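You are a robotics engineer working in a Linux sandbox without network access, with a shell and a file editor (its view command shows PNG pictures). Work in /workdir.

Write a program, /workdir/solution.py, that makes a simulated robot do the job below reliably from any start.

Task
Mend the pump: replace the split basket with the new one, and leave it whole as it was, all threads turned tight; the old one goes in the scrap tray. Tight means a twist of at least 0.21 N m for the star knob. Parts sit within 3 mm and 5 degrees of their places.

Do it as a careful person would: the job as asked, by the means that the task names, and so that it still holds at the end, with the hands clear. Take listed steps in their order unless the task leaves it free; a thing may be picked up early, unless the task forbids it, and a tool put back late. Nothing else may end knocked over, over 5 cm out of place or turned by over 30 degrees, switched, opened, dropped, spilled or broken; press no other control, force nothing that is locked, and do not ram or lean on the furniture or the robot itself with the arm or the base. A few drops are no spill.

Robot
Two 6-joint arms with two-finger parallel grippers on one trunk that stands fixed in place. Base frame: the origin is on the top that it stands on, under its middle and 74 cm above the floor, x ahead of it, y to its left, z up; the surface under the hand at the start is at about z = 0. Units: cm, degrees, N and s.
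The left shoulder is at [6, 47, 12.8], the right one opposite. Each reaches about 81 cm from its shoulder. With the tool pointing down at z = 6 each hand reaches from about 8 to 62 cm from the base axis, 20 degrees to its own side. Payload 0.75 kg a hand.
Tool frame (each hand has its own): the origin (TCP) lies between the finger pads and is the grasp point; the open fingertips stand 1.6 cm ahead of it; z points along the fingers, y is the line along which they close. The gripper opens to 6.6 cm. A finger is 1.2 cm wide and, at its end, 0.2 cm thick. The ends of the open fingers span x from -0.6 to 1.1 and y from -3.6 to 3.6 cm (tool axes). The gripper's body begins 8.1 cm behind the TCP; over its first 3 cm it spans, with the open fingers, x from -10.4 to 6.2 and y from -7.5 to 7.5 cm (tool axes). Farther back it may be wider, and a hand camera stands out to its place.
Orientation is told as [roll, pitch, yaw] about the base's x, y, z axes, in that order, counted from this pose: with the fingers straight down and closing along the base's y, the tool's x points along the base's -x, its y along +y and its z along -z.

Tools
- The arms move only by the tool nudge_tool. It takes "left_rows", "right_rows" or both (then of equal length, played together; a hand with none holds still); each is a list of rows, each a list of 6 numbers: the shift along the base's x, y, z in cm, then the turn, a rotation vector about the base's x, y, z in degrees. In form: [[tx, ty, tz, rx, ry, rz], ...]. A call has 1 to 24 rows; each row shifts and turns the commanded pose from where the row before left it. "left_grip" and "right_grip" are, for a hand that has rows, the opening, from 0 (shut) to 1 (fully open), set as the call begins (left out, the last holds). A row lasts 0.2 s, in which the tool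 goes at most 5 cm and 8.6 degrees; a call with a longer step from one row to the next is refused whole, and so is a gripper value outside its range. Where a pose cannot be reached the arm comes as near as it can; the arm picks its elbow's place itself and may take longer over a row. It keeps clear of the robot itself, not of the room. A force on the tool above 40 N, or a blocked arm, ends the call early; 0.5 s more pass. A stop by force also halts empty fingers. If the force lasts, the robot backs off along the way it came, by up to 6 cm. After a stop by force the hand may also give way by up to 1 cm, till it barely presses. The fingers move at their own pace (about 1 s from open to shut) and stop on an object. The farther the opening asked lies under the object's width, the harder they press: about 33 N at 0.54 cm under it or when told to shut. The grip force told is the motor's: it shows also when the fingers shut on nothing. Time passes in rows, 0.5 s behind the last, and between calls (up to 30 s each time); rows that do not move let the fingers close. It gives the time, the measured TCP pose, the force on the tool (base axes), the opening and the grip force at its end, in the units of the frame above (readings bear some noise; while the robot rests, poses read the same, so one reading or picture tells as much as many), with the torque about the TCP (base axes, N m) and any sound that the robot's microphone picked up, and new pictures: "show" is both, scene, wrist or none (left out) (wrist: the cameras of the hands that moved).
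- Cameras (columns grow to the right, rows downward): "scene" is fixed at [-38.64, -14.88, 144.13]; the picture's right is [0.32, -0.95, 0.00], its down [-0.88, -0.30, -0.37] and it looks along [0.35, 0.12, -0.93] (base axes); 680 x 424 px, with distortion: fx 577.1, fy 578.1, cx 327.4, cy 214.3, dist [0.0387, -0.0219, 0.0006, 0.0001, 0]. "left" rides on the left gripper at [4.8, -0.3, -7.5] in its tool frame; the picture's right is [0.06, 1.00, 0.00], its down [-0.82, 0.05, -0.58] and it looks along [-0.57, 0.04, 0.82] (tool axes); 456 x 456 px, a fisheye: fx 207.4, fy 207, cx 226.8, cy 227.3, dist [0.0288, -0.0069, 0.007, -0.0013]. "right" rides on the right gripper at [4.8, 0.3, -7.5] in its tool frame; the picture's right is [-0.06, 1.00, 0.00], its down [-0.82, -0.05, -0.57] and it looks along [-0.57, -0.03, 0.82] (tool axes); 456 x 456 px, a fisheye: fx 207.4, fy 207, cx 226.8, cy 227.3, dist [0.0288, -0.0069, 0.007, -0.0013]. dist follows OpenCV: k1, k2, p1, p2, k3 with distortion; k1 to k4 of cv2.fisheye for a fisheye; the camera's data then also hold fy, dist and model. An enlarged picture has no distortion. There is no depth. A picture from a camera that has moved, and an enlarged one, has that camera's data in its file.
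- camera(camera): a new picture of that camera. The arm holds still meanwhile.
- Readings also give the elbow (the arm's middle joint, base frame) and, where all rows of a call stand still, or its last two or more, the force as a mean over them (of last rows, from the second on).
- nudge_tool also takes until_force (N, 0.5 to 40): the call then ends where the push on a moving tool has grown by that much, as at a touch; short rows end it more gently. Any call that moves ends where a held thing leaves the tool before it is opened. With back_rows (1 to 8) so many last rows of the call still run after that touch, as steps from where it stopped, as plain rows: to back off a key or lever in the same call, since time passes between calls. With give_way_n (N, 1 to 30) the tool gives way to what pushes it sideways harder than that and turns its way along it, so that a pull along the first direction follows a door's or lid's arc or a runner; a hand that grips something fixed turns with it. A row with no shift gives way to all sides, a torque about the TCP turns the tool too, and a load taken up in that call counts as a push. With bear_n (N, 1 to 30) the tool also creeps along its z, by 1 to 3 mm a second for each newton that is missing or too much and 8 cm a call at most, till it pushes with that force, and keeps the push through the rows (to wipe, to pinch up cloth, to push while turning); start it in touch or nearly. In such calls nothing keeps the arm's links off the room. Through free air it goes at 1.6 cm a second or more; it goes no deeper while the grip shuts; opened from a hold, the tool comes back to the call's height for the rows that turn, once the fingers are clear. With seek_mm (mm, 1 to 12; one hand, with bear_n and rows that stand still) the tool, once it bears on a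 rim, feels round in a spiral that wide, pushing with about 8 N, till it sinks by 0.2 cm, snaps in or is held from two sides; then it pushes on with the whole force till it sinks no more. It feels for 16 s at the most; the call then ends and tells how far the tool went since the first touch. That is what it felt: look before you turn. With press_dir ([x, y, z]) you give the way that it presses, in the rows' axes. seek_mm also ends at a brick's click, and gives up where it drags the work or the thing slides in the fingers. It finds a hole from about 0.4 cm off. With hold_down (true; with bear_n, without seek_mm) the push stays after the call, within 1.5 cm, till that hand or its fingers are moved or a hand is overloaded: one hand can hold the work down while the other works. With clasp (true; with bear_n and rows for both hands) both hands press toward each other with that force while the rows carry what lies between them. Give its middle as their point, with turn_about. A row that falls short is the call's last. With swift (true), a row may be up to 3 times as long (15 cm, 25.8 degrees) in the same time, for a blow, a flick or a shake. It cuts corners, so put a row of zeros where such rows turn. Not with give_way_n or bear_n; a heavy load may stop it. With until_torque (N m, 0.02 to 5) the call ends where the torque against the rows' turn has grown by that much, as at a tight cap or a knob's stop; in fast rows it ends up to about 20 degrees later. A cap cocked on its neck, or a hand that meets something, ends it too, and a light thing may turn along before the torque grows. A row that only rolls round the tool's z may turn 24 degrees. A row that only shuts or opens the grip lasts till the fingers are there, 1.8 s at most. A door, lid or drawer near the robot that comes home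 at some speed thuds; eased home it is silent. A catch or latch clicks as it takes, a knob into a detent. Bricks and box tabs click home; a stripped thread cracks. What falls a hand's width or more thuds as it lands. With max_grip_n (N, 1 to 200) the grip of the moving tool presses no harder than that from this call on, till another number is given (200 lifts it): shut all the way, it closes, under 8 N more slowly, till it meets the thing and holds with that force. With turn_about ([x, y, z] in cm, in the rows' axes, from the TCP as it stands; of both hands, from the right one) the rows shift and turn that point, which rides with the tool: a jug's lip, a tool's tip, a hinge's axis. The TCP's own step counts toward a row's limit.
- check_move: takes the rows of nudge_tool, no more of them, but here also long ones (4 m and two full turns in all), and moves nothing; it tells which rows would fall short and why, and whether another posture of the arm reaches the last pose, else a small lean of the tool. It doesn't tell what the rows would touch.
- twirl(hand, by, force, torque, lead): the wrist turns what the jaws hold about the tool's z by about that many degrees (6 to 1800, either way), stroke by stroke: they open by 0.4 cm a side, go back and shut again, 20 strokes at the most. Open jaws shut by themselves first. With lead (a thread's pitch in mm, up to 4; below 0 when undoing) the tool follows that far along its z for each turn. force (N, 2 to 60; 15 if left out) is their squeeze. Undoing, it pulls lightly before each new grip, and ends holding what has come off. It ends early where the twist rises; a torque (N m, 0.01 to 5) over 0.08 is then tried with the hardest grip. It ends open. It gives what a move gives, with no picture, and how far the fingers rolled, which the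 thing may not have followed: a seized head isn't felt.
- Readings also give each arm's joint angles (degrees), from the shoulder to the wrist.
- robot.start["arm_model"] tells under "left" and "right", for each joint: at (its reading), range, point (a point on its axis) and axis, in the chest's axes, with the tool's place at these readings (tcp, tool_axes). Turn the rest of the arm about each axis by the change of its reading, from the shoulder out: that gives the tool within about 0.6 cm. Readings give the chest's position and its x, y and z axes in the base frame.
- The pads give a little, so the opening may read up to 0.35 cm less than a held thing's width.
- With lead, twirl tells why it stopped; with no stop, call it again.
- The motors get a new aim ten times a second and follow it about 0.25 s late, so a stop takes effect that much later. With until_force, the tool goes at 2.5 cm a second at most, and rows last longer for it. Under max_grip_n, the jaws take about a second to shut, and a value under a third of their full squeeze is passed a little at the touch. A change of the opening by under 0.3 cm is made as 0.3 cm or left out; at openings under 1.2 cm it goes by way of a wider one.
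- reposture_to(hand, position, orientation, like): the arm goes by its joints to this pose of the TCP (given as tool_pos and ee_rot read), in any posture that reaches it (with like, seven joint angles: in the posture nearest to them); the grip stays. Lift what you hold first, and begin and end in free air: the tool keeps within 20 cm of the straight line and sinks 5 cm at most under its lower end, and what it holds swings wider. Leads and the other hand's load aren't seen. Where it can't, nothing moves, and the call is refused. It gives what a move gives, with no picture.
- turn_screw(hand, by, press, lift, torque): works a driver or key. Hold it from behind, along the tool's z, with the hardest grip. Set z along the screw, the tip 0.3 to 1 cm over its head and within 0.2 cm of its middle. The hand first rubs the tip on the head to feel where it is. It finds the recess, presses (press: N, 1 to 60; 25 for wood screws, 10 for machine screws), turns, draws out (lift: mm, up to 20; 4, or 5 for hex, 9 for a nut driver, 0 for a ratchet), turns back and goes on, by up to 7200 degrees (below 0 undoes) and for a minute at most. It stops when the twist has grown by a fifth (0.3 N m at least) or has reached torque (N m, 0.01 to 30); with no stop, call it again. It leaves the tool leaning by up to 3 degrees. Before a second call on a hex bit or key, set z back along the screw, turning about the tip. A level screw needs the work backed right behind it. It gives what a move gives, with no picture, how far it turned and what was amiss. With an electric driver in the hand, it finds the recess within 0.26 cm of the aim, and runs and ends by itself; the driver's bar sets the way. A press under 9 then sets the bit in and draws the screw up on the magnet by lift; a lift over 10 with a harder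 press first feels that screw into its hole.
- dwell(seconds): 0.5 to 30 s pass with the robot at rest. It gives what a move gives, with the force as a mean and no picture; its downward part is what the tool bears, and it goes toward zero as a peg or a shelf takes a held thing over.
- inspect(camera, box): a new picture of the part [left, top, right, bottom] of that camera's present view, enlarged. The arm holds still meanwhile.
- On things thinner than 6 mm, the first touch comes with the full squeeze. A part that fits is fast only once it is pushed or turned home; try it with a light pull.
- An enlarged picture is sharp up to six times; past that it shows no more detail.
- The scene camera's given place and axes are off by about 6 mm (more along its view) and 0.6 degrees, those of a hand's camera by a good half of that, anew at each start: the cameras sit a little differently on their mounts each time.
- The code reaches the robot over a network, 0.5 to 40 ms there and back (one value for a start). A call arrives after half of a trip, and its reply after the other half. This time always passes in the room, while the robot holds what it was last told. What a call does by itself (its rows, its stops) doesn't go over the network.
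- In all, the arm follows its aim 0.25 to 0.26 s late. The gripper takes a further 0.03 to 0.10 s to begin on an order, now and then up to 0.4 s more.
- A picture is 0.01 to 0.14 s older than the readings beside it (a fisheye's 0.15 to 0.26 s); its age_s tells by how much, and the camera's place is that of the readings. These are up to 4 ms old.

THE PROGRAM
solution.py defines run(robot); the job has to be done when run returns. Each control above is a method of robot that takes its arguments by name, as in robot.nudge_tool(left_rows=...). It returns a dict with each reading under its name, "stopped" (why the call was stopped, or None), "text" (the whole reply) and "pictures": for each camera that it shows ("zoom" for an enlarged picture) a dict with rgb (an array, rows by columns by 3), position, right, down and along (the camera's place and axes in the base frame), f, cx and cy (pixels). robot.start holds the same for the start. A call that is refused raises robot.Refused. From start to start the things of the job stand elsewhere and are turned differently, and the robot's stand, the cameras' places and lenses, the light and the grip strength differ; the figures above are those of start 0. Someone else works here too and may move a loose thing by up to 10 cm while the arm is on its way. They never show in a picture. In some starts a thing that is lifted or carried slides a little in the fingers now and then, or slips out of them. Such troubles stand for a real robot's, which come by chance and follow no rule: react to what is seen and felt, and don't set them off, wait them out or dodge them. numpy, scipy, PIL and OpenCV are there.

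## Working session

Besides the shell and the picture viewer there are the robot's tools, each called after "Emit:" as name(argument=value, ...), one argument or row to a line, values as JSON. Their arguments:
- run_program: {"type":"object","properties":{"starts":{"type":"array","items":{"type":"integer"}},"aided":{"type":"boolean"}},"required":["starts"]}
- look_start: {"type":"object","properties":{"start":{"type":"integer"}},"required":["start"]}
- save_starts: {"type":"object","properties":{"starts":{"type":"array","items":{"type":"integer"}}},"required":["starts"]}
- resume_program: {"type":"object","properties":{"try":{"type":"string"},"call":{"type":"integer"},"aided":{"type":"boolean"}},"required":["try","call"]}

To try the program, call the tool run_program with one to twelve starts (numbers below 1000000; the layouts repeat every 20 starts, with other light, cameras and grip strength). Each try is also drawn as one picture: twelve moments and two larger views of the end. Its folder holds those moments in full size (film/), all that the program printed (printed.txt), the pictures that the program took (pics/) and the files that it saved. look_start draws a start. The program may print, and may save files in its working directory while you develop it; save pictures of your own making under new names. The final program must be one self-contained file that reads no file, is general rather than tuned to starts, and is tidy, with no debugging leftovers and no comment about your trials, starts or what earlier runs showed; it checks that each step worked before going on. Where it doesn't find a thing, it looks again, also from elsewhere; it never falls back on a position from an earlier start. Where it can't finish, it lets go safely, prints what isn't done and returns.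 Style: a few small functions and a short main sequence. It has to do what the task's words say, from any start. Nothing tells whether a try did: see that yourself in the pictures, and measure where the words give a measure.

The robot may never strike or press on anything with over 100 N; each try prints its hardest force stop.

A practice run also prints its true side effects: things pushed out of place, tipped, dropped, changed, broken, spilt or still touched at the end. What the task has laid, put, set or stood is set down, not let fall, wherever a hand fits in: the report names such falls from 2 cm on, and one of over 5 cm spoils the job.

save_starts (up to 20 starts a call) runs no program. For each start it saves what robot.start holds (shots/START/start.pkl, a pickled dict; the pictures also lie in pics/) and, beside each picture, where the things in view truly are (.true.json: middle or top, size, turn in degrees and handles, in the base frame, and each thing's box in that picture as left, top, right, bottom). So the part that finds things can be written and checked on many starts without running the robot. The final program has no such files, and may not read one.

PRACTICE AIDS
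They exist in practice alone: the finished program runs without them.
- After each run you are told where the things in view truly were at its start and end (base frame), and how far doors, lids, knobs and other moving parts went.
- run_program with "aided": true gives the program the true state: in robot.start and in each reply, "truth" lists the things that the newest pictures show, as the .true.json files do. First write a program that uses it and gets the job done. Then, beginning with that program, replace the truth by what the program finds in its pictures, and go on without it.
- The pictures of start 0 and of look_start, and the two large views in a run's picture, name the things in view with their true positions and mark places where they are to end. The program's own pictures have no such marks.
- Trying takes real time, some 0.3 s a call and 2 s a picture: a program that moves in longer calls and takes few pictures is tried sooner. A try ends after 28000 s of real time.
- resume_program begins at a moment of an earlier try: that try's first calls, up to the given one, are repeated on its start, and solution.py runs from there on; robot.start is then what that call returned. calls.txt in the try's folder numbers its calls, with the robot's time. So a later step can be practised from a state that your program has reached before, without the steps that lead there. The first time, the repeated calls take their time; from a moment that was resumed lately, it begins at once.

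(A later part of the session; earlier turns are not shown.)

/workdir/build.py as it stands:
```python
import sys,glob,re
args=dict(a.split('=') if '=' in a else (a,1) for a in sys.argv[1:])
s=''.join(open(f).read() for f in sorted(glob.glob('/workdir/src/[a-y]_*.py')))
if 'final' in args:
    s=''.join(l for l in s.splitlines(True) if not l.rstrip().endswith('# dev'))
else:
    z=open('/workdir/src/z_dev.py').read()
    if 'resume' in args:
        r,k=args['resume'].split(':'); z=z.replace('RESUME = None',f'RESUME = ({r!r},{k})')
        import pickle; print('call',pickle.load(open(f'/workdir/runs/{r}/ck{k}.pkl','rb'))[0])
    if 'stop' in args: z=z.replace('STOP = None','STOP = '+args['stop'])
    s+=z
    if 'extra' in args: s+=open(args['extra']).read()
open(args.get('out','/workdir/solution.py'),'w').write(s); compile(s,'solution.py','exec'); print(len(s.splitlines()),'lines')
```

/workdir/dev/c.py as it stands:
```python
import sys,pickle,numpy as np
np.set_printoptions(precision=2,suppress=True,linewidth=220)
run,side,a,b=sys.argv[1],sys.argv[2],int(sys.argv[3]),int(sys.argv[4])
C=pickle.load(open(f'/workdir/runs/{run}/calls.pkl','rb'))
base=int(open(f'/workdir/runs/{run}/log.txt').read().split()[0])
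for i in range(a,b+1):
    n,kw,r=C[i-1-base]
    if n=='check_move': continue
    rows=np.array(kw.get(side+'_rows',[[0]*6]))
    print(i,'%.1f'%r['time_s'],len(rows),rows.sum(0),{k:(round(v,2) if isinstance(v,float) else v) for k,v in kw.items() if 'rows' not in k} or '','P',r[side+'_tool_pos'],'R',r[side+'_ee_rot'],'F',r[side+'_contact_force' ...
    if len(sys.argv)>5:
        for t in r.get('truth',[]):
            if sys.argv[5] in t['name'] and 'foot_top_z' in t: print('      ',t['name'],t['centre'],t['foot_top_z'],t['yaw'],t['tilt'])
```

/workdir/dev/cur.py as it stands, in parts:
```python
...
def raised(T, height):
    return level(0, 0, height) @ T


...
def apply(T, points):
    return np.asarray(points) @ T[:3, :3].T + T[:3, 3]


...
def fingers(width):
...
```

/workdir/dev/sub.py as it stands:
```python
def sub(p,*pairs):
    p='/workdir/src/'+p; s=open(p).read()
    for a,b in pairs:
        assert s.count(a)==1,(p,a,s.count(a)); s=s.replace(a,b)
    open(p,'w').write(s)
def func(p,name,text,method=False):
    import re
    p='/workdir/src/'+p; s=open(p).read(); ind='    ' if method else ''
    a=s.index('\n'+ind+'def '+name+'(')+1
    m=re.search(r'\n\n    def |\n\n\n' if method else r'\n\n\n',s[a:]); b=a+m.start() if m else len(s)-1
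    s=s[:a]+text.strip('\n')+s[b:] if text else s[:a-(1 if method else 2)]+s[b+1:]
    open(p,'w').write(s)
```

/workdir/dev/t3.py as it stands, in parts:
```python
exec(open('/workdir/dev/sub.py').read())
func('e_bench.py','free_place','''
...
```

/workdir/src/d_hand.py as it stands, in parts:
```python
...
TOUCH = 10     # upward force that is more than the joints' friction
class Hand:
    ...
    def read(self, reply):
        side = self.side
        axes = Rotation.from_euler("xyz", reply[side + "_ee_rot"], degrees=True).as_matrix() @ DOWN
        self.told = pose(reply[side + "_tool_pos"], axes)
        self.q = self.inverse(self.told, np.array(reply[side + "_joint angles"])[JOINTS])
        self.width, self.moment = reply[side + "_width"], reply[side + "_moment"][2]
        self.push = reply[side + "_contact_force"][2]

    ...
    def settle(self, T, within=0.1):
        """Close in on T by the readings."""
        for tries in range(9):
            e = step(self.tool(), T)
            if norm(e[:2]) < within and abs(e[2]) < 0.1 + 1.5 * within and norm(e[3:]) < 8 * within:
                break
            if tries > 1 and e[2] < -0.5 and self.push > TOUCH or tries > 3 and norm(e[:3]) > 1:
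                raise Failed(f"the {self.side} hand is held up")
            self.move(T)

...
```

```bash
cd /workdir; cat src/f_job.py src/z_dev.py
```

```text
# ---------------------------------------------------------------- handling

PITCH, THREAD = 0.1, 0.6  # a knob's rise for each turn, and from its seat to the start of the thread
TIGHT = 0.3               # twist given to a knob beyond what it takes to spin it


def grip_at(part, tilt, yaw, lean):
    """The pose of a part resting at that tilt, in the axes of a tool that takes it with that yaw and lean."""
    T = resting(part, tilt)
    height = {0: part.hold, 180: 0.8}.get(tilt, 2.96 if yaw % 180 else 1.8)  # a fallen knob's stem, head or middle
    return inv(pointing(apply(T, (0, 0, height)), yaw, lean) @ pose((0, 0, -0.7 if tilt else 0))) @ T


def proper_grip(hand, part):
    """The grip for fitting a part; for a basket the tool leans as far as it must to reach over the pot."""
    for lean in range(0, 40, 5):
        grip = grip_at(part, 0, 0, -lean)
        over = level(*(hand.pump() @ part.seat)[:2, 3], TRAVEL - part.hold)
        if part.period > 15 or hand.stretch(spun(over, hand.bearing(over)) @ inv(grip)) < REACH - 0.5:
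            break
    return grip


def effort(bench, hand, part, tool, wrist=0, margin=0.5):
    """How ill a tool pose suits the hand; infinite where it does not fit, or has twice led to trouble."""
    q, above, top = hand.joints(tool), raised(tool, 6), hand.aloft(tool)
    if not (abs(q[3]) < 110 and 15 < q[4] < 122 and abs(q[5]) < 145):
        return np.inf
    cost = 20 * norm(top[:2, 3] - tool[:2, 3]) + abs(hand.wrist(tool) - wrist) / 10
    if tool[2, 3] > 12:
        return cost
    way = [tool, raised(tool, 3), *(above @ twist(t * gap(above, top)) for t in (0, 0.2, 0.4, 0.6))]
    room = bench.room(hand, np.concatenate([apply(T, GRIPPER) for T in way]), part).min()
    mishaps = sum(norm(step(T, tool)[:2]) < 2 and abs(wrap(yaw_of(T) - yaw_of(tool))) < 12 for T in hand.mishaps)
    return cost + 20 * max(0, 3 - room) if room > margin and mishaps < 2 else np.inf


def easiest(hand, part, options):
    """Of (effort, the part's pose, grip), the pose and grip of the best that the arm can get to."""
    for cost, T, grip in sorted(options, key=lambda option: option[0])[:10]:
        tool = T @ inv(grip)
        if cost < np.inf and hand.can_pass([hand.aloft(hand.tool()), hand.aloft(tool), tool]):
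            return T, grip
    raise Failed(f"the {hand.side} hand cannot get at the {part.name}'s place")


def fallen(T):
    return tilt_of(T) > 45


def grips(bench, hand, part, place, makeshift=False):
    """Ways to take a part, as (effort, its pose, grip).

    A fallen knob is taken with a lean, so that it can be turned up by a right angle.
    Makeshift grips only serve to move a part out of a tight spot.
    """
    tilt = min(part.tilts, key=lambda tilt: abs(tilt - tilt_of(place)))
    roll = level(0, 0, 0, np.degrees(np.arctan2(*place[2, :2])) if tilt % 180 else 0)
    ways = [(-90, 37), (90, -52)] if tilt else []
    if makeshift:
        ways = product(range(0, 360, 90 if tilt else 180), (-25, 0, 25))
    for grip in [grip_at(part, tilt, *way) @ roll for way in ways] or [proper_grip(hand, part)]:
        for yaw in range(0, 360, 360 if tilt % 180 else part.period):
            T = place @ level(0, 0, 0, yaw)
            yield effort(bench, hand, part, T @ inv(grip), -90 * (part.fitted and part in bench.knobs)), T, grip


def choose_grip(bench, hand, part):
    place = where(hand, part)
    with suppress(Failed):
        return easiest(hand, part, grips(bench, hand, part, place))
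    return easiest(hand, part, [] if part.fitted else grips(bench, hand, part, place, True))


def handy(bench, hand, part, place, grip, period, wrist=0, parking=0):
    """The part's place, turned by the multiple of period that suits the hand putting it there.

    Parking asks for that much room round the hand, and for a way to take the part again.
    """
    options = []
    for T in (spun(place, yaw) for yaw in range(0, 360, period)):
        cost = effort(bench, hand, part, T @ inv(grip), wrist, parking or 0.5)
        if parking and cost < np.inf:
            cost += min(option[0] for option in grips(bench, hand, part, T))
        options.append((cost, T, grip))
    return easiest(hand, part, options)[0]


def approach(bench, hand, part):
    """Bring the open hand over a part, going after it if it has been moved; gives its pose and the grip."""
    for _ in range(6):
        T, grip = choose_grip(bench, hand, part)
        hand.travel(raised(T @ inv(grip), 4 if part.fitted else 6), opening=part.width + 2.4)
        view = look_at_pump(bench, hand) if part.fitted else hand.picture()
        if part.fitted:
            T = spun(where(hand, part), yaw_of(T) - yaw_of(where(hand, part)))
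            seen, share = measure(bench, hand, view, part, T, (0.5, 0.5, 0.3, 1, 1, 0.1 if part.period == 15 else 10))
            if share > FOLLOW and norm(gap(T, seen)[:3]) < 0.8:
                return spun(T, gap(T, seen)[5]), grip
        if part.fitted or fallen(T) or not locate(bench, hand, view, part, [T]):
            find(bench, [hand], part, view)
        for cost, T, grip in chain(grips(bench, hand, part, part.place), grips(bench, hand, part, part.place, True)):
            e = step(hand.tool(), T @ inv(grip))
            if cost < np.inf and norm(e[:2]) < 1.5 and norm(e[3:]) < 12:
                return T, grip
    raise Failed(f"the {part.name} does not stay in sight")


def close_on(hand, part, within=0.6):
    hand.nudge([STILL], opening=0)
    if abs(hand.width - part.width) > within:
        raise Failed(f"the fingers did not close on the {part.name}")


def take(bench, hand, part):
    place, grip = approach(bench, hand, part)
    T = place @ inv(grip)
    hand.settle(raised(T, 2.2), 0.2)
    hand.settle(T)
    close_on(hand, part, 1.7 if fallen(place) else 0.6)
    if part.fitted and part in bench.knobs:
        unscrew(hand, part, T)
    hand.load, hand.grip, hand.makeshift = part, grip, norm(gap(grip, proper_grip(hand, part))[3:]) > 12
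    hand.shift(8 if part.period == 15 and part.fitted else 3)
    part.place, part.fitted = place, False
    hand.move(hand.aloft(hand.tool()))
    see_load(bench, hand, hand.picture())


def let_go(hand):
    part, hand.load = hand.load, None
    part.place = hand.tool() @ hand.grip
    hand.nudge([STILL], opening=part.width + 2.4)


def stand(bench, hand, T):
    """Set the load down at T on the table or in the tray, and see that it stays there."""
    part = hand.load
    hand.travel(raised(T @ inv(hand.grip), 5))
    see_load(bench, hand, hand.picture())
    hand.settle(raised(T @ inv(hand.grip), 1.2), 0.3)
    if hand.sink(raised(T @ inv(hand.grip), -0.7)) > 1.5:
        raise Failed(f"something is in the way of the {part.name}")
    let_go(hand)
    hand.shift(5)
    view, part.place = hand.picture(), T
    if not locate(bench, hand, view, part, [T]):
        find(bench, [hand], part, view)
    if norm(step(T, part.place)[:2]) > 2 or fallen(part.place) > fallen(T):
        raise Failed(f"the {part.name} does not stay where it was put")


def scrap(bench, hand):
    """Stand the load in the middle of the tray, and see that the tray is still round it."""
    part, tray = hand.load, bench.tray

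    def check_tray():
        view, before = hand.picture(), tray.place
        if not locate(bench, hand, view, tray, [before], (16, 12, *NEAR)):
            find(bench, [hand], tray)
        if norm(step(before, tray.place)[:2]) > 2:
            raise Failed("the scrap tray was not where it had been")

    T = handy(bench, hand, part, level(*tray.place[:2, 3], 0.4), hand.grip, 15)
    hand.travel(raised(T @ inv(hand.grip), 5))
    check_tray()
    stand(bench, hand, T)
    check_tray()


def lower_into_seat(bench, hand):
    """Line the load up with its seat by the camera and lower it; a knob is felt onto its stud."""
    part, knob = hand.load, hand.load in bench.knobs
    seat = handy(bench, hand, part, hand.pump() @ part.seat, hand.grip, part.period, 100 * knob)
    part.seat = inv(hand.pump()) @ seat

    def tool(height):
        return hand.pump() @ raised(part.seat, height) @ inv(hand.grip)

    hand.travel(tool(part.entry[0]))
    for height in (*part.entry[1:], part.entry[-1]):
        if not see_load(bench, hand, look_at_pump(bench, hand)):
            raise Failed(f"the {part.name} cannot be made out in the fingers")
        hand.settle(tool(height))
    above = hand.sink(tool(THREAD * knob))
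    if knob and above > 0.3:
        hand.nudge([STILL], bear_n=8, seek_mm=4)
        above = step(tool(THREAD), hand.tool())[2]
    if above > (0.3 if knob else 0.45) or norm(step(tool(0), hand.tool())[:2]) > 0.6:
        raise Failed(f"the {part.name} does not go into its seat")


def check_seat(bench, hand, part):
    view = look_at_pump(bench, hand)
    T, share = measure(bench, hand, view, part, where(hand, part), (0.3, 0.3, 0.5, 3, 3, 5))
    if share < FOLLOW or norm(gap(where(hand, part), T)[:3]) > 0.3 or tilt_of(T) > 5:
        raise Failed(f"the {part.name} does not sit right")


def install(bench, hand):
    part = hand.load
    lower_into_seat(bench, hand)
    let_go(hand)
    part.fitted, part.place = True, None
    if part in bench.knobs:
        screw_on(hand, part)
    hand.shift(5)
    check_seat(bench, hand, part)


# ---------------------------------------------------------------- threads

def regrip(hand, knob, T):
    """Open, turn the hand back to T or as near to it as the knob's lobes allow, and grip again."""
    back = hand.wrist(T) - hand.wrist(hand.tool())
    odd = wrap(back, knob.period)
    hand.nudge([STILL], opening=knob.width + 1.8)
    hand.roll(back - odd)
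    hand.settle(spun(T, -odd), 0.15)
    close_on(hand, knob)


def unscrew(hand, knob, T):
    """Undo a gripped knob by half turns, till it follows a light pull."""
    for stroke in range(1, 20):
        hand.roll(180)
        if hand.shift(0.5) > 0.28:
            return
        hand.shift(-0.5)
        regrip(hand, knob, raised(T, stroke * PITCH / 2))
    raise Failed(f"the {knob.name} does not come off")


def wind_up(hand, idle):
    """Turn on in small steps; True when the twist has come to TIGHT."""
    for _ in range(10):
        hand.roll(-4)
        if hand.moment > idle + TIGHT:
            return True
    return False


def screw_on(hand, knob):
    """Turn a knob that rests on its stud by half turns till it is tight, pressing at first."""
    T, idle = where(hand, knob) @ pointing((0, 0, knob.hold)), [0.1]
    for stroke in range(20):
        regrip(hand, knob, raised(T, max(0, THREAD - stroke * PITCH / 2)))
        if stroke < 3:
            hand.shift(-0.3)
        if not hand.roll(-180, 23 if stroke < 9 else 8, until_torque=0.15)["stopped"]:
            idle.append(hand.moment)
        elif wind_up(hand, np.median(idle)):
            knob.seat = spun(knob.seat, yaw_of(hand.tool()) - yaw_of(T))
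            hand.nudge([STILL], opening=knob.width + 2.2)
            return
    raise Failed(f"the {knob.name} does not get tight")


# ---------------------------------------------------------------- the job

def transfer(bench, hand, part, put):
    """Take a part and put it somewhere, beginning again where something goes wrong."""
    bench.use(hand)
    for attempt in range(9):
        try:
            if not hand.load:
                take(bench, hand, part)
            if not hand.makeshift:
                return put(bench, hand)
            stand(bench, hand, free_place(bench, hand, part))
        except Failed as trouble:
            print(f"Trouble: {trouble}.")
            hand.mishaps.append(hand.tool())
            hand.makeshift |= attempt % 3 == 2
            if not hand.load:
                hand.nudge([STILL], opening=part.width + 2.2)
            with suppress(Failed):
                hand.move(hand.aloft(hand.tool()))
                if attempt % 3 == 2 and not (hand.load or part.fitted):
                    find(bench, [hand], part, hand.picture())
    raise Failed(f"the {part.name} could not be moved")


def keep_room(bench, part):
    """Pick a part's place on the table, and tell which hand is to take it there."""
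    for hand in bench.nearest(part):
        with suppress(Failed):
            part.place = free_place(bench, bench.use(hand), part)
            return hand
    raise Failed(f"there is no room for the {part.name}")


def park(bench, part):
    hand, place = keep_room(bench, part), part.place
    transfer(bench, hand, part, lambda bench, hand: stand(bench, hand, place))


def withdraw(bench, hand):
    """Leave any load in a free place, or else where it was taken, and go clear."""
    if hand.load:
        place = hand.load.place
        with suppress(Failed):
            place = free_place(bench, hand, hand.load)
        with suppress(Failed):
            stand(bench, hand, place)
    rest(hand)


def survey(bench):
    for hand in bench.hands:
        calibrate(bench, bench.use(hand))
    find(bench, bench.hands[::-1], bench.tray)
    find(bench, bench.hands, bench.new)
    keep_room(bench, bench.lid)


def steps(bench):
    yield "find the things", lambda: survey(bench)
    for part in (*bench.knobs, bench.lid):
        yield f"take off the {part.name}", lambda part=part: park(bench, part)
    yield "scrap the split basket", lambda: transfer(bench, bench.nearest(bench.tray)[0], bench.old, scrap)
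    for part in (bench.new, bench.lid, *bench.knobs):
        yield f"fit the {part.name}", lambda part=part: transfer(bench, bench.nearest(part)[0], part, install)


def run(robot):
    bench = Bench(robot)
    todo = list(steps(bench))
    try:
        while todo:
            todo[0][1]()
            todo.pop(0)
        print("The pump is mended.")
    except (Failed, robot.Refused) as trouble:
        print(f"Stopped: {trouble}. Not done: {', '.join(name for name, _ in todo)}.")
    for hand in bench.hands:
        with suppress(Failed, robot.Refused):
            withdraw(bench, hand)


# ================================================================ DEV TAIL
import pickle, traceback, time, os
np.set_printoptions(precision=2, suppress=True, linewidth=200)
INFO = {}; CALLS = []; PICS = []; TEXT = []; D = dict(depth=0, base=0, t=0, truth=None, bench=None, seen={})
def say(*a):
    TEXT.append('%4d %5.1f ' % (D['base'] + len(CALLS), D['t']) + '  ' * D['depth'] + ' '.join(map(str, a)))
class Spy:
    def __init__(s, robot): s._r = robot; s.start = robot.start; s.Refused = robot.Refused; D['truth'] = robot.start.get('truth')
    def __getattr__(s, n):
        f = getattr(s._r, n)
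        def g(**kw):
            r = f(**kw); CALLS.append((n, kw, {k: v for k, v in r.items() if k != 'pictures'}))
            D['truth'] = r.get('truth') or D['truth']; D['t'] = r.get('time_s', D['t'])
            if r.get('stopped'): say('!! stopped', r['stopped'])
            if n == 'check_move' and 'every row is in reach' not in r: say('check:', r['text'][:170])
            odd = [l for l in r['text'].split('\n') if any(w in l.lower() for w in ('sound', 'heard', 'short', 'thud', 'click', 'crack'))]
            if odd and n != 'check_move': say('!!', ' | '.join(odd)[:200])
            return r
        return g
_vi = View.__init__
def _view_init(self, picture):
    _vi(self, picture); self.log = dict(pic=picture, fits=[], call=D['base'] + len(CALLS), truth=D['truth'], n=len(PICS)); PICS.append(self.log)
View.__init__ = _view_init
_pic = Hand.picture
def _picture(self):
    v = _pic(self); v.log.update(state=snapshot(D['bench']), side=self.side); return v
Hand.picture = _picture
_fit = fit
def fit(view, solids, guess, spread, others, reaches, spacing, start=None):
    INFO.clear(); T, cov, share = _fit(view, solids, guess, spread, others, reaches, spacing, start)
    view.log['fits'].append(dict(INFO, share=share, T=T, guess=guess, n=len(solids))); INFO['share'] = share; INFO['pic'] = view.log['n']
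    return T, cov, share
def snapshot(b):
    return dict(hands=[{k: (v.name if k == 'load' and v else v.copy() if hasattr(v, 'copy') and k != 'bare' else v) for k, v in vars(h).items() if k != 'robot'} for h in b.hands],
                parts=[{k: getattr(p, k) for k in ('seat', 'fitted', 'place')} for p in b.parts])
def revive(state, robot):
    init = Hand.__init__; Hand.__init__ = lambda *a: None; b = Bench(robot); Hand.__init__ = init
    for p, d in zip(b.parts, state['parts']): vars(p).update(d)
    for h, d in zip(b.hands, state['hands']):
        h.bare = np.ones(GRID.shape[:2]); h.makeshift = False; h.mishaps = []; vars(h).update(d); h.robot = robot; h.load = next((p for p in b.parts if p.name == d['load']), None)
    return b
def short(x):
    if isinstance(x, Hand): return x.side
    if isinstance(x, Part): return x.name
    if isinstance(x, np.ndarray) and x.shape == (4, 4): return '(%.2f %.2f %.2f y%.0f t%.1f)' % (*x[:3, 3], yaw_of(x), min(tilt_of(x), 180 - tilt_of(x)))
    if isinstance(x, (float, np.floating)): return '%.2f' % x
    if isinstance(x, tuple): return ' '.join(short(y) for y in x)
    return str(x) if isinstance(x, (int, bool, np.bool_)) else ''
def true_state():
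    out = []
    for t in D['truth'] or []:
        if t['name'] in ('star knob', 'strainer lid', 'new basket', 'split basket', 'scrap tray', 'pool pump'):
            out.append((t['name'], t['centre'], t['foot_top_z'][0], t['yaw'], t['tilt']))
    new = [o for o in out if repr(o) not in D['seen']]; D['seen'] = {repr(o) for o in out} | {k for k in D['seen'] if not any(o[0] in k for o in out)}
    if new: say('   TRUE', '; '.join('%s %s foot %s yaw %s tilt %s' % o for o in new))
def traced(name, owner=None, nest=True):
    f = getattr(owner, name) if owner else globals()[name]
    def g(*a, **k):
        head = name + ' ' + ' '.join(filter(None, map(short, a)))
        if nest: say(head); D['depth'] += 1
        try: r = f(*a, **k)
        except Exception as e:
            say('FAILED', name, e); raise
        finally: D['depth'] -= nest
        hand = next((x for x in a if isinstance(x, Hand)), None)
        if not nest and not (name == 'measure' and D.get('quiet')): say(name if name != 'measure' else head.split(' (')[0], '->', short(r), EXTRA.get(name, lambda *a: '')(hand, a, r))
        if name in ('let_go', 'take', 'stand', 'install', 'find', 'close_on', 'see_load', 'sink', 'approach'): true_state()
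        return r
    setattr(owner, name, g) if owner else globals().__setitem__(name, g)
_locate = locate
def locate(bench, hand, view, part, candidates, *a):
    D['quiet'] = True; n = len(view.log['fits']); r = _locate(bench, hand, view, part, candidates, *a); D['quiet'] = False
    S = sorted([f['share'] for f in view.log['fits'][n:]])[::-1]
    say('locate', part.name, 'pic%d' % view.log['n'], len(S), np.array(S[:4]), r and '%s tilt %.0f' % (short(part.place), tilt_of(part.place))); return r
EXTRA = dict(see_pump=lambda h, a, r: 'q%.2f pic%d tool %s' % (INFO['share'], INFO['pic'], short(inv(h.pump()) @ h.tool())),
             measure=lambda h, a, r: 'pic%d d %s' % (INFO['pic'], gap(a[4], r[0])),
             see_load=lambda h, a, r: 'off %s' % gap(np.eye(4), h.grip @ inv(proper_grip(h, h.load))), easiest=lambda h, a, r: 'tool %s q %s' % (short(r[0] @ inv(r[1])), h.joints(r[0] @ inv(r[1])).round()),
             close_on=lambda h, a, r: 'w %.2f %s' % (h.width, short(inv(h.pump()) @ h.tool())),
             roll=lambda h, a, r: 'by %.0f q6 %.0f M %.2f' % (a[1], h.q[5], h.moment),
             sink=lambda h, a, r: 'e %s F %s' % (step(a[1], h.tool()), CALLS[-1][2][h.side + '_contact_force']),
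             settle=lambda h, a, r: 'e %s' % step(a[1], h.tool()),
             sight=lambda h, a, r: 'q%.2f err %s' % (INFO['share'], h.error))
for n in ('calibrate', 'find_pump', 'find', 'free_place', 'take', 'approach', 'stand', 'scrap', 'install', 'lower_into_seat', 'check_seat', 'unscrew', 'screw_on', 'transfer'): traced(n)
EXTRA['see_leaflet'] = lambda h, a, r: short(a[0].leaflet.place)
for n in ('see_leaflet', 'let_go', 'measure', 'see_pump', 'see_load', 'easiest', 'close_on'): traced(n, nest=False)
for n in ('sink', 'roll', 'settle', 'shift'): traced(n, Hand, nest=False)
RESUME = None  #RESUME
STOP = None  #STOP
_steps, _run, _Bench = steps, run, Bench
def steps(bench):
    D['bench'] = bench
    for k, (name, action) in enumerate(_steps(bench)):
        def act(k=k, name=name, action=action):
            pickle.dump((D['base'] + len(CALLS), snapshot(bench)), open(f'ck{k}.pkl', 'wb')); say('=== STEP', k, name); action()
            if k == 0: say('fingers', ['%.2f' % f['share'] for p in PICS for f in p['fits'] if f['n'] == 5]); say('errors', *[h.error for h in bench.hands])
        if (not RESUME or k >= RESUME[1]) and (STOP is None or k <= STOP): yield name, act
def run(robot):
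    global Bench
    robot = Spy(robot); t0 = time.process_time()
    if RESUME:
        D['base'], state = pickle.load(open(f'/workdir/runs/{RESUME[0]}/ck{RESUME[1]}.pkl', 'rb')); b = revive(state, robot); Bench = lambda r: b
    try: _run(robot)
    except Exception: traceback.print_exc(); TEXT.append(traceback.format_exc())
    finally:
        print('t %.0f cpu %.0f calls %d pics %d' % (D['t'], time.process_time() - t0, len(CALLS), len(PICS)))
        open('log.txt', 'w').write('\n'.join(TEXT) + '\n'); pickle.dump(CALLS, open('calls.pkl', 'wb')); pickle.dump(PICS, open('pics.pkl', 'wb'))
```

```bash
cd /workdir; grep -n "stopped\|FAILED" runs/033_start95/log.txt | head -20; n=$(grep -n "!! stopped" runs/033_start95/log.txt | head -1 | cut -d: -f1); sed -n "$((n-30)),$((n+45))p" runs/033_start95/log.txt | cut -c1-230
```

```text
447: 501 609.4       FAILED easiest the right hand cannot get at the right star knob's place
452: 513 635.1     !! stopped stopped in row 1 (right hand): the force on the tool passed its limit at 43 N (the readings are from after the stop); the commanded pose is now the measured one
453: 513 635.1     FAILED settle the right hand was stopped: stopped in row 1 (right hand): the force on the tool passed its limit at 43 N (the readings are from after the stop); the commanded pose is now the measured one
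454: 513 635.1     FAILED take the right hand was stopped: stopped in row 1 (right hand): the force on the tool passed its limit at 43 N (the readings are from after the stop); the commanded pose is now the measured one
457: 515 638.6       FAILED easiest the right hand cannot get at the right star knob's place
462: 527 654.5     !! stopped stopped in row 1 (right hand): the force on the tool passed its limit at 40 N (the readings are from after the stop); the commanded pose is now the measured one
463: 527 654.5     FAILED settle the right hand was stopped: stopped in row 1 (right hand): the force on the tool passed its limit at 40 N (the readings are from after the stop); the commanded pose is now the measured one
464: 527 654.5     FAILED take the right hand was stopped: stopped in row 1 (right hand): the force on the tool passed its limit at 40 N (the readings are from after the stop); the commanded pose is now the measured one
467: 529 658.1       FAILED easiest the right hand cannot get at the right star knob's place
566: 627 792.1       FAILED easiest the left hand cannot get at the left star knob's place
 474 575.0     shift -> 4.84 
 474 575.0     check_seat left lid
 475 575.8       see_pump -> True q0.94 pic55 tool (0.12 -0.10 21.93 y0 t0.8)
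 475 575.8       measure left lid -> (16.36 4.05 11.81 y1 t0.2) 0.99 pic55 d [-0.01 -0.06  0.01 -0.12 -0.16 -0.27]
 475 575.8 === STEP 7 topple
 478 580.8 take right right star knob
 478 580.8   approach right right star knob
 479 580.8     easiest -> (27.72 -20.73 -0.11 y30 t0.0) (0.00 0.00 3.80 y-0 t0.0) tool (27.72 -20.73 3.69 y30 t0.0) q [ 50.   8. 119.   3.  52.  20.]
 483 586.6     locate right star knob pic56 1 [0.91] (27.75 -20.62 -0.15 y30 t0.0) tilt 0
 484 587.6   settle ->  e [-0.11 -0.12  0.07  0.14 -0.03 -0.06]
 485 588.3   settle ->  e [ 0.02  0.02 -0.08  0.04 -0.05 -0.11]
 486 589.5   close_on ->  w 2.81 (11.87 -24.37 3.48 y30 t0.3)
 487 590.4   shift -> 2.88 
 489 593.2   measure right right star knob -> (27.91 -20.23 20.59 y29 t1.0) 0.99 pic57 d [-0.22 -0.01 -0.13 -0.02  0.94  0.06]
 489 593.2   see_load -> True off [ 0.16 -0.01  0.13  0.02  0.94 -0.06]
 489 593.2      TRUE star knob [28.0, -20.0, 22.4] foot 20.5 yaw -60.0 tilt 2
 495 601.7 shift -> 5.83 
 496 602.4 transfer right right star knob
 496 602.4   take right right star knob
 496 602.4     approach right right star knob
 497 602.4       easiest -> (27.72 -20.73 -0.11 y30 t0.0) (0.00 0.00 3.80 y-0 t0.0) tool (27.72 -20.73 3.69 y30 t0.0) q [ 50.   8. 119.   3.  52.  20.]
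 501 609.4       locate right star knob pic59 1 [0.] False
 501 609.4       find right star knob
 501 609.4         locate right star knob pic59 52 [0.84 0.6  0.59 0.59] (26.87 -13.32 0.62 y-59 t73.0) tilt 73
 501 609.4          TRUE star knob [25.3, -14.2, 1.3] foot -1.3 yaw -70.0 tilt 73
 501 609.4       FAILED easiest the right hand cannot get at the right star knob's place
 502 609.4       easiest -> (26.87 -13.32 0.62 y-59 t73.0) (0.22 -1.72 1.18 y126 t74.6) tool (25.54 -14.46 1.78 y121 t25.0) q [ 47.  14. 120.  37.  44. -99.]
 506 623.5       find right star knob
 506 623.5         locate right star knob pic60 52 [0.86 0.84 0.8  0.77] (26.85 -13.25 0.38 y-62 t73.0) tilt 73
 507 630.5     settle ->  e [ 0.05 -0.05  0.02 -0.3   0.11  0.01]
 513 635.1     !! stopped stopped in row 1 (right hand): the force on the tool passed its limit at 43 N (the readings are from after the stop); the commanded pose is now the measured one
 513 635.1     FAILED settle the right hand was stopped: stopped in row 1 (right hand): the force on the tool passed its limit at 43 N (the readings are from after the stop); the commanded pose is now the measured one
 513 635.1     FAILED take the right hand was stopped: stopped in row 1 (right hand): the force on the tool passed its limit at 43 N (the readings are from after the stop); the commanded pose is now the measured one
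 515 638.6   take right right star knob
 515 638.6     approach right right star knob
 515 638.6       FAILED easiest the right hand cannot get at the right star knob's place
 516 638.6       easiest -> (26.85 -13.25 0.38 y-62 t73.0) (0.22 -1.72 1.18 y126 t74.6) tool (25.47 -14.32 1.54 y118 t25.0) q [ 47.  13. 121.  38.  42. -97.]
 518 641.4       find right star knob
 518 641.4         locate right star knob pic61 52 [0.85 0.8  0.79 0.79] (26.85 -13.23 0.45 y-61 t73.0) tilt 73
 519 648.4     settle ->  e [-0.13 -0.06 -0.02  0.19  0.1   0.24]
 527 654.5     !! stopped stopped in row 1 (right hand): the force on the tool passed its limit at 40 N (the readings are from after the stop); the commanded pose is now the measured one
 527 654.5     FAILED settle the right hand was stopped: stopped in row 1 (right hand): the force on the tool passed its limit at 40 N (the readings are from after the stop); the commanded pose is now the measured one
 527 654.5     FAILED take the right hand was stopped: stopped in row 1 (right hand): the force on the tool passed its limit at 40 N (the readings are from after the stop); the commanded pose is now the measured one
 529 658.1   take right right star knob
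 529 658.1     approach right right star knob
 529 658.1       FAILED easiest the right hand cannot get at the right star knob's place
 530 658.1       easiest -> (26.85 -13.23 0.45 y-61 t73.0) (-0.22 1.72 1.18 y-54 t74.6) tool (25.49 -14.32 1.61 y-61 t25.0) q [ 47.  14. 120.  38.  42.  82.]
 534 667.9       find right star knob
 534 667.9         locate right star knob pic62 52 [0.79 0.79 0.79 0.62] (26.94 -13.53 0.58 y-62 t73.0) tilt 73
 535 674.7     settle ->  e [ 0.05 -0.18 -0.09 -0.07  0.16  0.02]
 536 675.4     settle ->  e [-0.01 -0.06  0.1  -0.19  0.1  -0.27]
 537 676.8     close_on ->  w 3.89 (9.52 -18.32 1.80 y-61 t25.0)
 537 676.8        TRUE star knob [25.4, -14.1, 1.3] foot -1.3 yaw -71.0 tilt 73
 538 677.8     shift -> 2.67 
 540 680.6     measure right right star knob -> (27.41 -13.75 24.01 y-6 t75.1) 0.85 pic63 d [ 0.07  0.07 -0.09 -0.26 -0.64  0.51]
 540 680.6     see_load -> True off [  0.25  -1.8    0.11 -71.55 -22.4  -15.89]
 540 680.6        TRUE star knob [25.8, -14.1, 24.5] foot 22.3 yaw -69.0 tilt 76
 540 680.6   free_place right right star knob
 541 680.6     easiest -> (28.80 -18.03 0.78 y30 t73.0) (-0.27 1.83 1.11 y-54 t74.7) tool (29.94 -19.49 1.89 y30 t25.7) q [45. 28. 95.  9. 80. 12.]
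 541 680.6   stand right (28.80 -18.03 0.78 y30 t73.0)
 544 687.1     measure right right star knob -> (28.47 -18.42 5.68 y29 t72.4) 0.91 pic64 d [-0.    0.03 -0.01 -0.48  0.02 -0.22]
 544 687.1     see_load -> True off [  0.27  -1.77   0.05 -71.11 -22.29 -15.61]
 544 687.1        TRUE star knob [29.4, -19.6, 6.3] foot 3.7 yaw 21.0 tilt 73
 545 688.1     settle ->  e [ 0.07  0.08  0.23  0.04  0.09 -0.02]
 551 693.1     shift -> 0.02 
 551 693.1     sink -> 0.40 e [-0.1  -0.04  0.42 -0.1   0.26  0.11] F [3.0, 4.0, 1.2]
 551 693.1        TRUE star knob [29.7, -19.4, 2.1] foot -0.5 yaw 36.0 tilt 102
 552 694.0     let_go ->  
 552 694.0        TRUE star knob [29.4, -18.8, 1.3] foot -1.3 yaw 19.0 tilt 73
 553 694.9     shift -> 4.43 
 554 695.7     locate right star knob pic65 1 [0.76] (28.54 -17.53 0.55 y28 t73.0) tilt 73
 554 695.7   take right right star knob
 554 695.7     approach right right star knob
 555 695.7       easiest -> (28.54 -17.53 0.55 y28 t73.0) (1.74 0.00 3.09 y-90 t36.0) tool (30.07 -20.40 1.97 y-62 t37.0) q [ 28.  15. 123.  51.  52.  56.]
 559 704.3       find right star knob
 559 704.3         locate right star knob pic66 52 [0.81 0.8  0.75 0.67] (28.68 -17.45 0.54 y27 t73.0) tilt 73
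```

```bash
cd /workdir; n=$(grep -n "FAILED" runs/033_start77/log.txt | head -1 | cut -d: -f1); sed -n "$((n-25)),$((n+30))p" runs/033_start77/log.txt | cut -c1-230
```

```text
  15  15.5   see_pump -> True q0.94 pic2 tool (0.03 6.55 24.39 y-0 t0.3)
  18  19.8   see_pump -> True q0.94 pic3 tool (0.26 6.76 24.28 y50 t0.1)
  21  26.2   see_pump -> True q0.91 pic4 tool (0.14 6.61 24.20 y-70 t0.6)
  24  31.6 calibrate right
  24  31.6   find_pump right
  36  51.6     see_pump -> True q0.77 pic8 tool (13.15 -30.12 33.15 y113 t1.8)
  40  59.8   see_pump -> True q0.86 pic9 tool (7.57 -20.67 29.61 y67 t1.0)
  44  65.7   see_pump -> True q0.90 pic10 tool (0.30 -6.34 23.98 y-0 t0.7)
  48  70.9   see_pump -> True q0.86 pic11 tool (-0.04 -6.42 24.15 y-50 t0.3)
  51  77.3   see_pump -> True q0.88 pic12 tool (0.22 -6.35 23.80 y70 t0.9)
  51  77.3 find scrap tray
  55  83.3   locate scrap tray pic13 6 [0.95 0.94 0.15 0.12] (20.23 -21.96 0.47 y-76 t0.0) tilt 0
  55  83.3    TRUE new basket [22.2, 30.1, 4.0] foot 0.0 yaw 107.0 tilt 0; strainer lid [16.0, 4.0, 14.4] foot 11.8 yaw -90.0 tilt 0; star knob [16.0, 10.8, 15.1] foot 13.3 yaw -90.0 tilt 0; star knob [16.0, -2.8, 15.1] foot 13.3 
  55  83.3 find new basket
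  60  89.5   locate new basket pic14 3 [1.   0.32 0.31] (22.35 30.39 0.29 y-0 t0.0) tilt 0
  60  89.5 free_place left lid
  62  91.2   see_leaflet ->  
  66  95.7   see_leaflet ->  (34.00 38.00 0.00 y3 t0.0)
  67  95.7   easiest -> (-3.60 21.20 0.00 y-120 t0.0) (0.00 0.00 5.35 y-0 t0.0) tool (-3.60 21.20 5.35 y-120 t0.0) q [110.  -5. 132.   3.  53.  -7.]
  67  95.7 fingers ['0.99', '0.94']
  67  95.7 errors [ 0.03  0.43 -0.62 -3.12  0.3  -2.38  0.14 -0.23 -0.27 -0.09  0.21 -0.02 16.54  4.34  0.67] [ 0.01  0.87 -0.68 -1.61  0.97 -2.16 -0.28 -0.2   0.06  0.07  0.08  0.22 16.26  4.03 -0.28]
  67  95.7 === STEP 1 take off the left star knob
  67  95.7 free_place left left star knob
  71 100.5   see_leaflet ->  (34.00 38.00 0.00 y3 t0.0)
  74 104.4   see_leaflet ->  (34.00 38.00 0.00 y3 t0.0)
  74 104.4   FAILED easiest the left hand cannot get at the left star knob's place
  75 104.4   easiest -> (10.80 24.00 0.00 y-0 t0.0) (0.00 0.00 3.80 y-0 t0.0) tool (10.80 24.00 3.80 y-0 t0.0) q [ 78. -10. 141.   3.  49.  80.]
  75 104.4 transfer left left star knob
  75 104.4   take left left star knob
  75 104.4     approach left left star knob
  76 104.4       easiest -> (16.46 11.14 13.30 y-179 t0.0) (0.00 0.00 3.80 y-0 t0.0) tool (16.46 11.14 17.10 y-179 t0.0) q [  74.    3.   97.    3.   80. -103.]
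  80 113.8       see_pump -> True q0.91 pic19 tool (0.15 6.87 21.20 y180 t0.2)
  80 113.8       measure left left star knob -> (16.44 11.10 13.26 y-179 t0.0) 0.91 pic19 d [ 0.02  0.01 -0.04  0.02 -0.01  0.35]
  81 115.0     settle ->  e [-0.18  0.08  0.08 -0.1  -0.04 -0.1 ]
  82 115.7     settle ->  e [-0.03 -0.08 -0.11  0.1  -0.29 -0.13]
  83 116.8     close_on ->  w 2.81 (0.11 6.80 16.83 y-179 t0.2)
  83 116.8     unscrew left left star knob (16.46 11.10 17.10 y-179 t0.0)
  84 119.0       roll ->  by 180 q6 77 M -0.12
  85 119.7       shift -> 0.01 
  86 120.5       shift -> -0.01 
  88 123.6       roll ->  by -180 q6 -102 M 0.11
  91 125.8       settle ->  e [-0.06  0.11 -0.06  0.08 -0.1  -0.11]
  92 126.9       close_on ->  w 2.81 (-0.03 6.81 17.07 y-179 t0.2)
  92 126.9          TRUE star knob [16.0, 10.8, 15.1] foot 13.3 yaw 90.0 tilt 0
  93 129.1       roll ->  by 180 q6 77 M -0.14
  94 129.8       shift -> 0.01 
  95 130.6       shift -> -0.02 
  97 133.6       roll ->  by -180 q6 -101 M 0.13
  98 134.4       settle ->  e [ 0.05 -0.06  0.25 -0.37 -0.12 -0.95]
  99 135.5       close_on ->  w 2.81 (0.10 6.81 17.46 y-180 t0.2)
  99 135.5          TRUE star knob [16.0, 10.8, 15.2] foot 13.4 yaw -90.0 tilt 0
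 100 137.7       roll ->  by 180 q6 76 M -0.10
 101 138.4       shift -> 0.01 
 102 139.1       shift -> -0.01 
 104 142.2       roll ->  by -180 q6 -103 M 0.12
 106 143.7       settle ->  e [-0.02 -0.02  0.32 -0.53 -0.21 -0.37]
```

```bash
cd /workdir; python3 dev/c.py 033_start95 right 506 514 2>&1 | cut -c1-220; n=$(grep -n "held up" runs/033_start77/log.txt | head -1 | cut -d: -f1); sed -n "$((n-14)),$((n+22))p" runs/033_start77/log.txt | cut -c1-200; python3 build.py
```

```text
506 623.5 1 [0. 0. 0. 0. 0. 0.] {'show': 'wrist'} P [25.04, -13.88, 8.4] R [-1.2, -27.2, 119.9] F [-0.6, 0.7, 3.1] M [-0.14, 0.05, -0.02] w 5.21 
507 630.5 2 [ 0.59  0.16 -4.35 -0.63  0.11 -3.41]  P [25.67, -13.76, 4.07] R [-0.5, -26.5, 116.2] F [-0.5, 1.2, 3.6] M [-0.09, 0.0, -0.01] w 5.21 
508 631.3 1 [-0.22  0.14 -2.24  0.12 -0.24  0.25]  P [25.81, -13.76, 2.19] R [-1.1, -26.9, 115.9] F [2.3, -3.1, 13.1] M [-0.41, 0.46, 0.28] w 5.26 
509 632.0 1 [ 0.17  0.29 -0.1  -0.08 -0.43  0.5 ]  P [25.83, -13.73, 2.19] R [-1.1, -26.8, 116.1] F [-6.0, -13.3, 18.8] M [-0.41, 0.48, 0.04] w 5.33 
510 632.7 1 [-0.37 -0.27 -0.57 -0.74  0.44  0.21]  P [25.82, -13.71, 2.18] R [-1.1, -26.8, 116.3] F [-2.7, -10.1, 23.4] M [-0.54, 0.42, 0.23] w 5.33 
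511 633.4 1 [-0.13 -0.05 -0.35 -0.39  0.11  0.01]  P [25.82, -13.71, 2.18] R [-1.1, -26.8, 116.3] F [-1.3, -11.1, 29.6] M [-0.83, 1.01, 0.47] w 5.33 
512 634.2 1 [-0.13 -0.05 -0.35 -0.39  0.11  0.01]  P [25.82, -13.71, 2.17] R [-1.1, -26.8, 116.3] F [-3.6, -15.0, 34.4] M [-0.91, 1.0, 0.49] w 5.33 
513 635.1 1 [-0.13 -0.05 -0.34 -0.39  0.11  0.01]  P [25.8, -13.74, 2.2] R [-1.0, -26.8, 116.2] F [-0.6, -2.0, 0.7] M [-0.06, -0.02, 0.01] w 5.26 STOP
514 636.3 1 [0. 0. 0. 0. 0. 0.] {'right_grip': 0.76} P [25.79, -13.74, 2.2] R [-1.0, -26.8, 116.2] F [-0.2, -1.2, 1.5] M [-0.05, 0.07, -0.02] w 4.97 
 474 582.9      TRUE star knob [2.1, -23.9, 22.7] foot 20.9 yaw 0.0 tilt 0
 481 592.2 shift -> 6.08 
 482 592.9 transfer right right star knob
 482 592.9   take right right star knob
 482 592.9     approach right right star knob
 483 592.9       easiest -> (2.18 -23.87 -0.03 y90 t0.0) (0.00 0.00 3.80 y-0 t0.0) tool (2.18 -23.87 3.77 y90 t0.0) q [ 99. -11. 141.   2.  48.  11.]
 487 601.2       locate right star knob pic59 1 [0.] False
 487 601.2       find right star knob
 487 601.2         locate right star knob pic59 52 [0.9  0.84 0.77 0.67] (9.72 -20.83 3.62 y-99 t0.0) tilt 180
 487 601.2          TRUE star knob [9.8, -21.4, 1.8] foot 0.0 yaw 51.0 tilt 180
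 488 601.2       easiest -> (9.72 -20.83 3.62 y-39 t0.0) (0.48 0.00 0.06 y90 t37.0) tool (9.98 -20.50 3.37 y51 t37.0) q [ 72.  18. 113.  14.  83.  18.]
 492 613.7       find right star knob
 492 613.7         locate right star knob pic60 52 [0.98 0.97 0.4  0.39] (9.87 -21.14 3.54 y80 t0.0) tilt 180
 494 621.5     settle ->  e [ 0.05 -0.01 -0.05 -0.06  0.03 -0.18]
 496 623.1     FAILED settle the right hand is held up
 496 623.1     FAILED take the right hand is held up
 498 626.0   take right right star knob
 498 626.0     approach right right star knob
 499 626.0       easiest -> (9.87 -21.14 3.54 y-40 t0.0) (0.48 0.00 0.06 y90 t37.0) tool (10.13 -20.81 3.30 y50 t37.0) q [ 72.  18. 114.  14.  82.  18.]
 503 630.7       find right star knob
 503 630.7         locate right star knob pic61 52 [0.98 0.95 0.49 0.43] (9.85 -21.18 3.56 y-98 t0.0) tilt 180
 503 630.7          TRUE split basket [21.3, -22.9, 4.4] foot 0.4 yaw -111.0 tilt 0; scrap tray [20.2, -21.7, 1.4] foot 0.0 yaw -75.0 tilt 0
 504 637.9     settle ->  e [-0.02  0.02  0.12  0.05  0.03 -0.24]
 505 638.6     settle ->  e [-0.06 -0.04  0.12  0.07  0.11  0.13]
 506 640.0     close_on ->  w 1.37 (-6.04 -25.03 3.16 y52 t37.0)
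 506 640.0        TRUE star knob [9.9, -21.6, 1.8] foot 0.0 yaw 52.0 tilt 180; scrap tray [20.1, -21.7, 1.4] foot 0.0 yaw -75.0 tilt 0
 507 640.9     shift -> 2.93 
 509 643.8     measure right right star knob -> (9.79 -20.68 24.39 y-38 t37.7) 0.74 pic62 d [ 0.02  0.04  0.11 -0.65  0.08 -0.01]
 509 643.8     see_load -> True off [  -1.94    0.02    3.14 -105.6   105.66  -36.08]
 509 643.8        TRUE star knob [10.3, -20.1, 22.9] foot 20.6 yaw 53.0 tilt 143
 509 643.8   free_place right right star knob
 509 643.8     FAILED easiest the right hand cannot get at the right star knob's place
 509 643.8     FAILED easiest the right hand cannot get at the right star knob's place
 509 643.8     FAILED easiest the right hand cannot get at the right star knob's place
 510 643.8     easiest -> (-4.40 -17.90 1.52 y-90 t90.0) (0.38 0.02 0.13 y90 t37.7) tool (-4.53 -17.88 1.90 y180 t52.3) q [  80.   16.  133.   63.   62. -143.]
 510 643.8   stand right (-4.40 -17.90 1.52 y-90 t90.0)
 513 652.9     measure right right star knob -> (-4.73 -18.26 6.74 y-130 t89.5) 0.86 pic63 d [-0.   -0.06  0.17 -0.34  0.01 -0.05]
1244 lines
```

```bash
cd /workdir; cat > /tmp/e.py <<'E'
exec(open('dev/sub.py').read())
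sub('src/d_hand.py',("""            if tries > 1 and e[2] < -0.5 and self.push > TOUCH or tries > 3 and norm(e[:3]) > 1:
""","""            pressed = self.push > (TOUCH if e[2] < -0.5 else 2 * TOUCH)
            if tries > 1 and pressed or tries > 3 and norm(e[:3]) > 1:
"""))
sub('src/f_job.py',("""    T = place @ inv(grip)
    hand.settle(raised(T, 2.2), 0.2)
""","""    T = place @ inv(grip)
    T = raised(T, max(0, 0.15 - apply(T, fingers(0)[0].points)[:, 2].min()))  # keeps the fingertips off the table
    hand.settle(raised(T, 2.2), 0.2)
"""))
E
python3 /tmp/e.py; python3 build.py
```

```text
1244 lines
Traceback (most recent call last):
  File "/tmp/e.py", line 2, in <module>
    sub('src/d_hand.py',("""            if tries > 1 and e[2] < -0.5 and self.push > TOUCH or tries > 3 and norm(e[:3]) > 1:
    ~~~^^^^^^^^^^^^^^^^^^^^^^^^^^^^^^^^^^^^^^^^^^^^^^^^^^^^^^^^^^^^^^^^^^^^^^^^^^^^^^^^^^^^^^^^^^^^^^^^^^^^^^^^^^^^^^^^^^^^^
    ""","""            pressed = self.push > (TOUCH if e[2] < -0.5 else 2 * TOUCH)
    ^^^^^^^^^^^^^^^^^^^^^^^^^^^^^^^^^^^^^^^^^^^^^^^^^^^^^^^^^^^^^^^^^^^^^^^^^^^^^^
                if tries > 1 and pressed or tries > 3 and norm(e[:3]) > 1:
                ^^^^^^^^^^^^^^^^^^^^^^^^^^^^^^^^^^^^^^^^^^^^^^^^^^^^^^^^^^
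    """))
    ^^^^^
  File "<string>", line 2, in sub
FileNotFoundError: [Errno 2] No such file or directory: '/workdir/src/src/d_hand.py'
```

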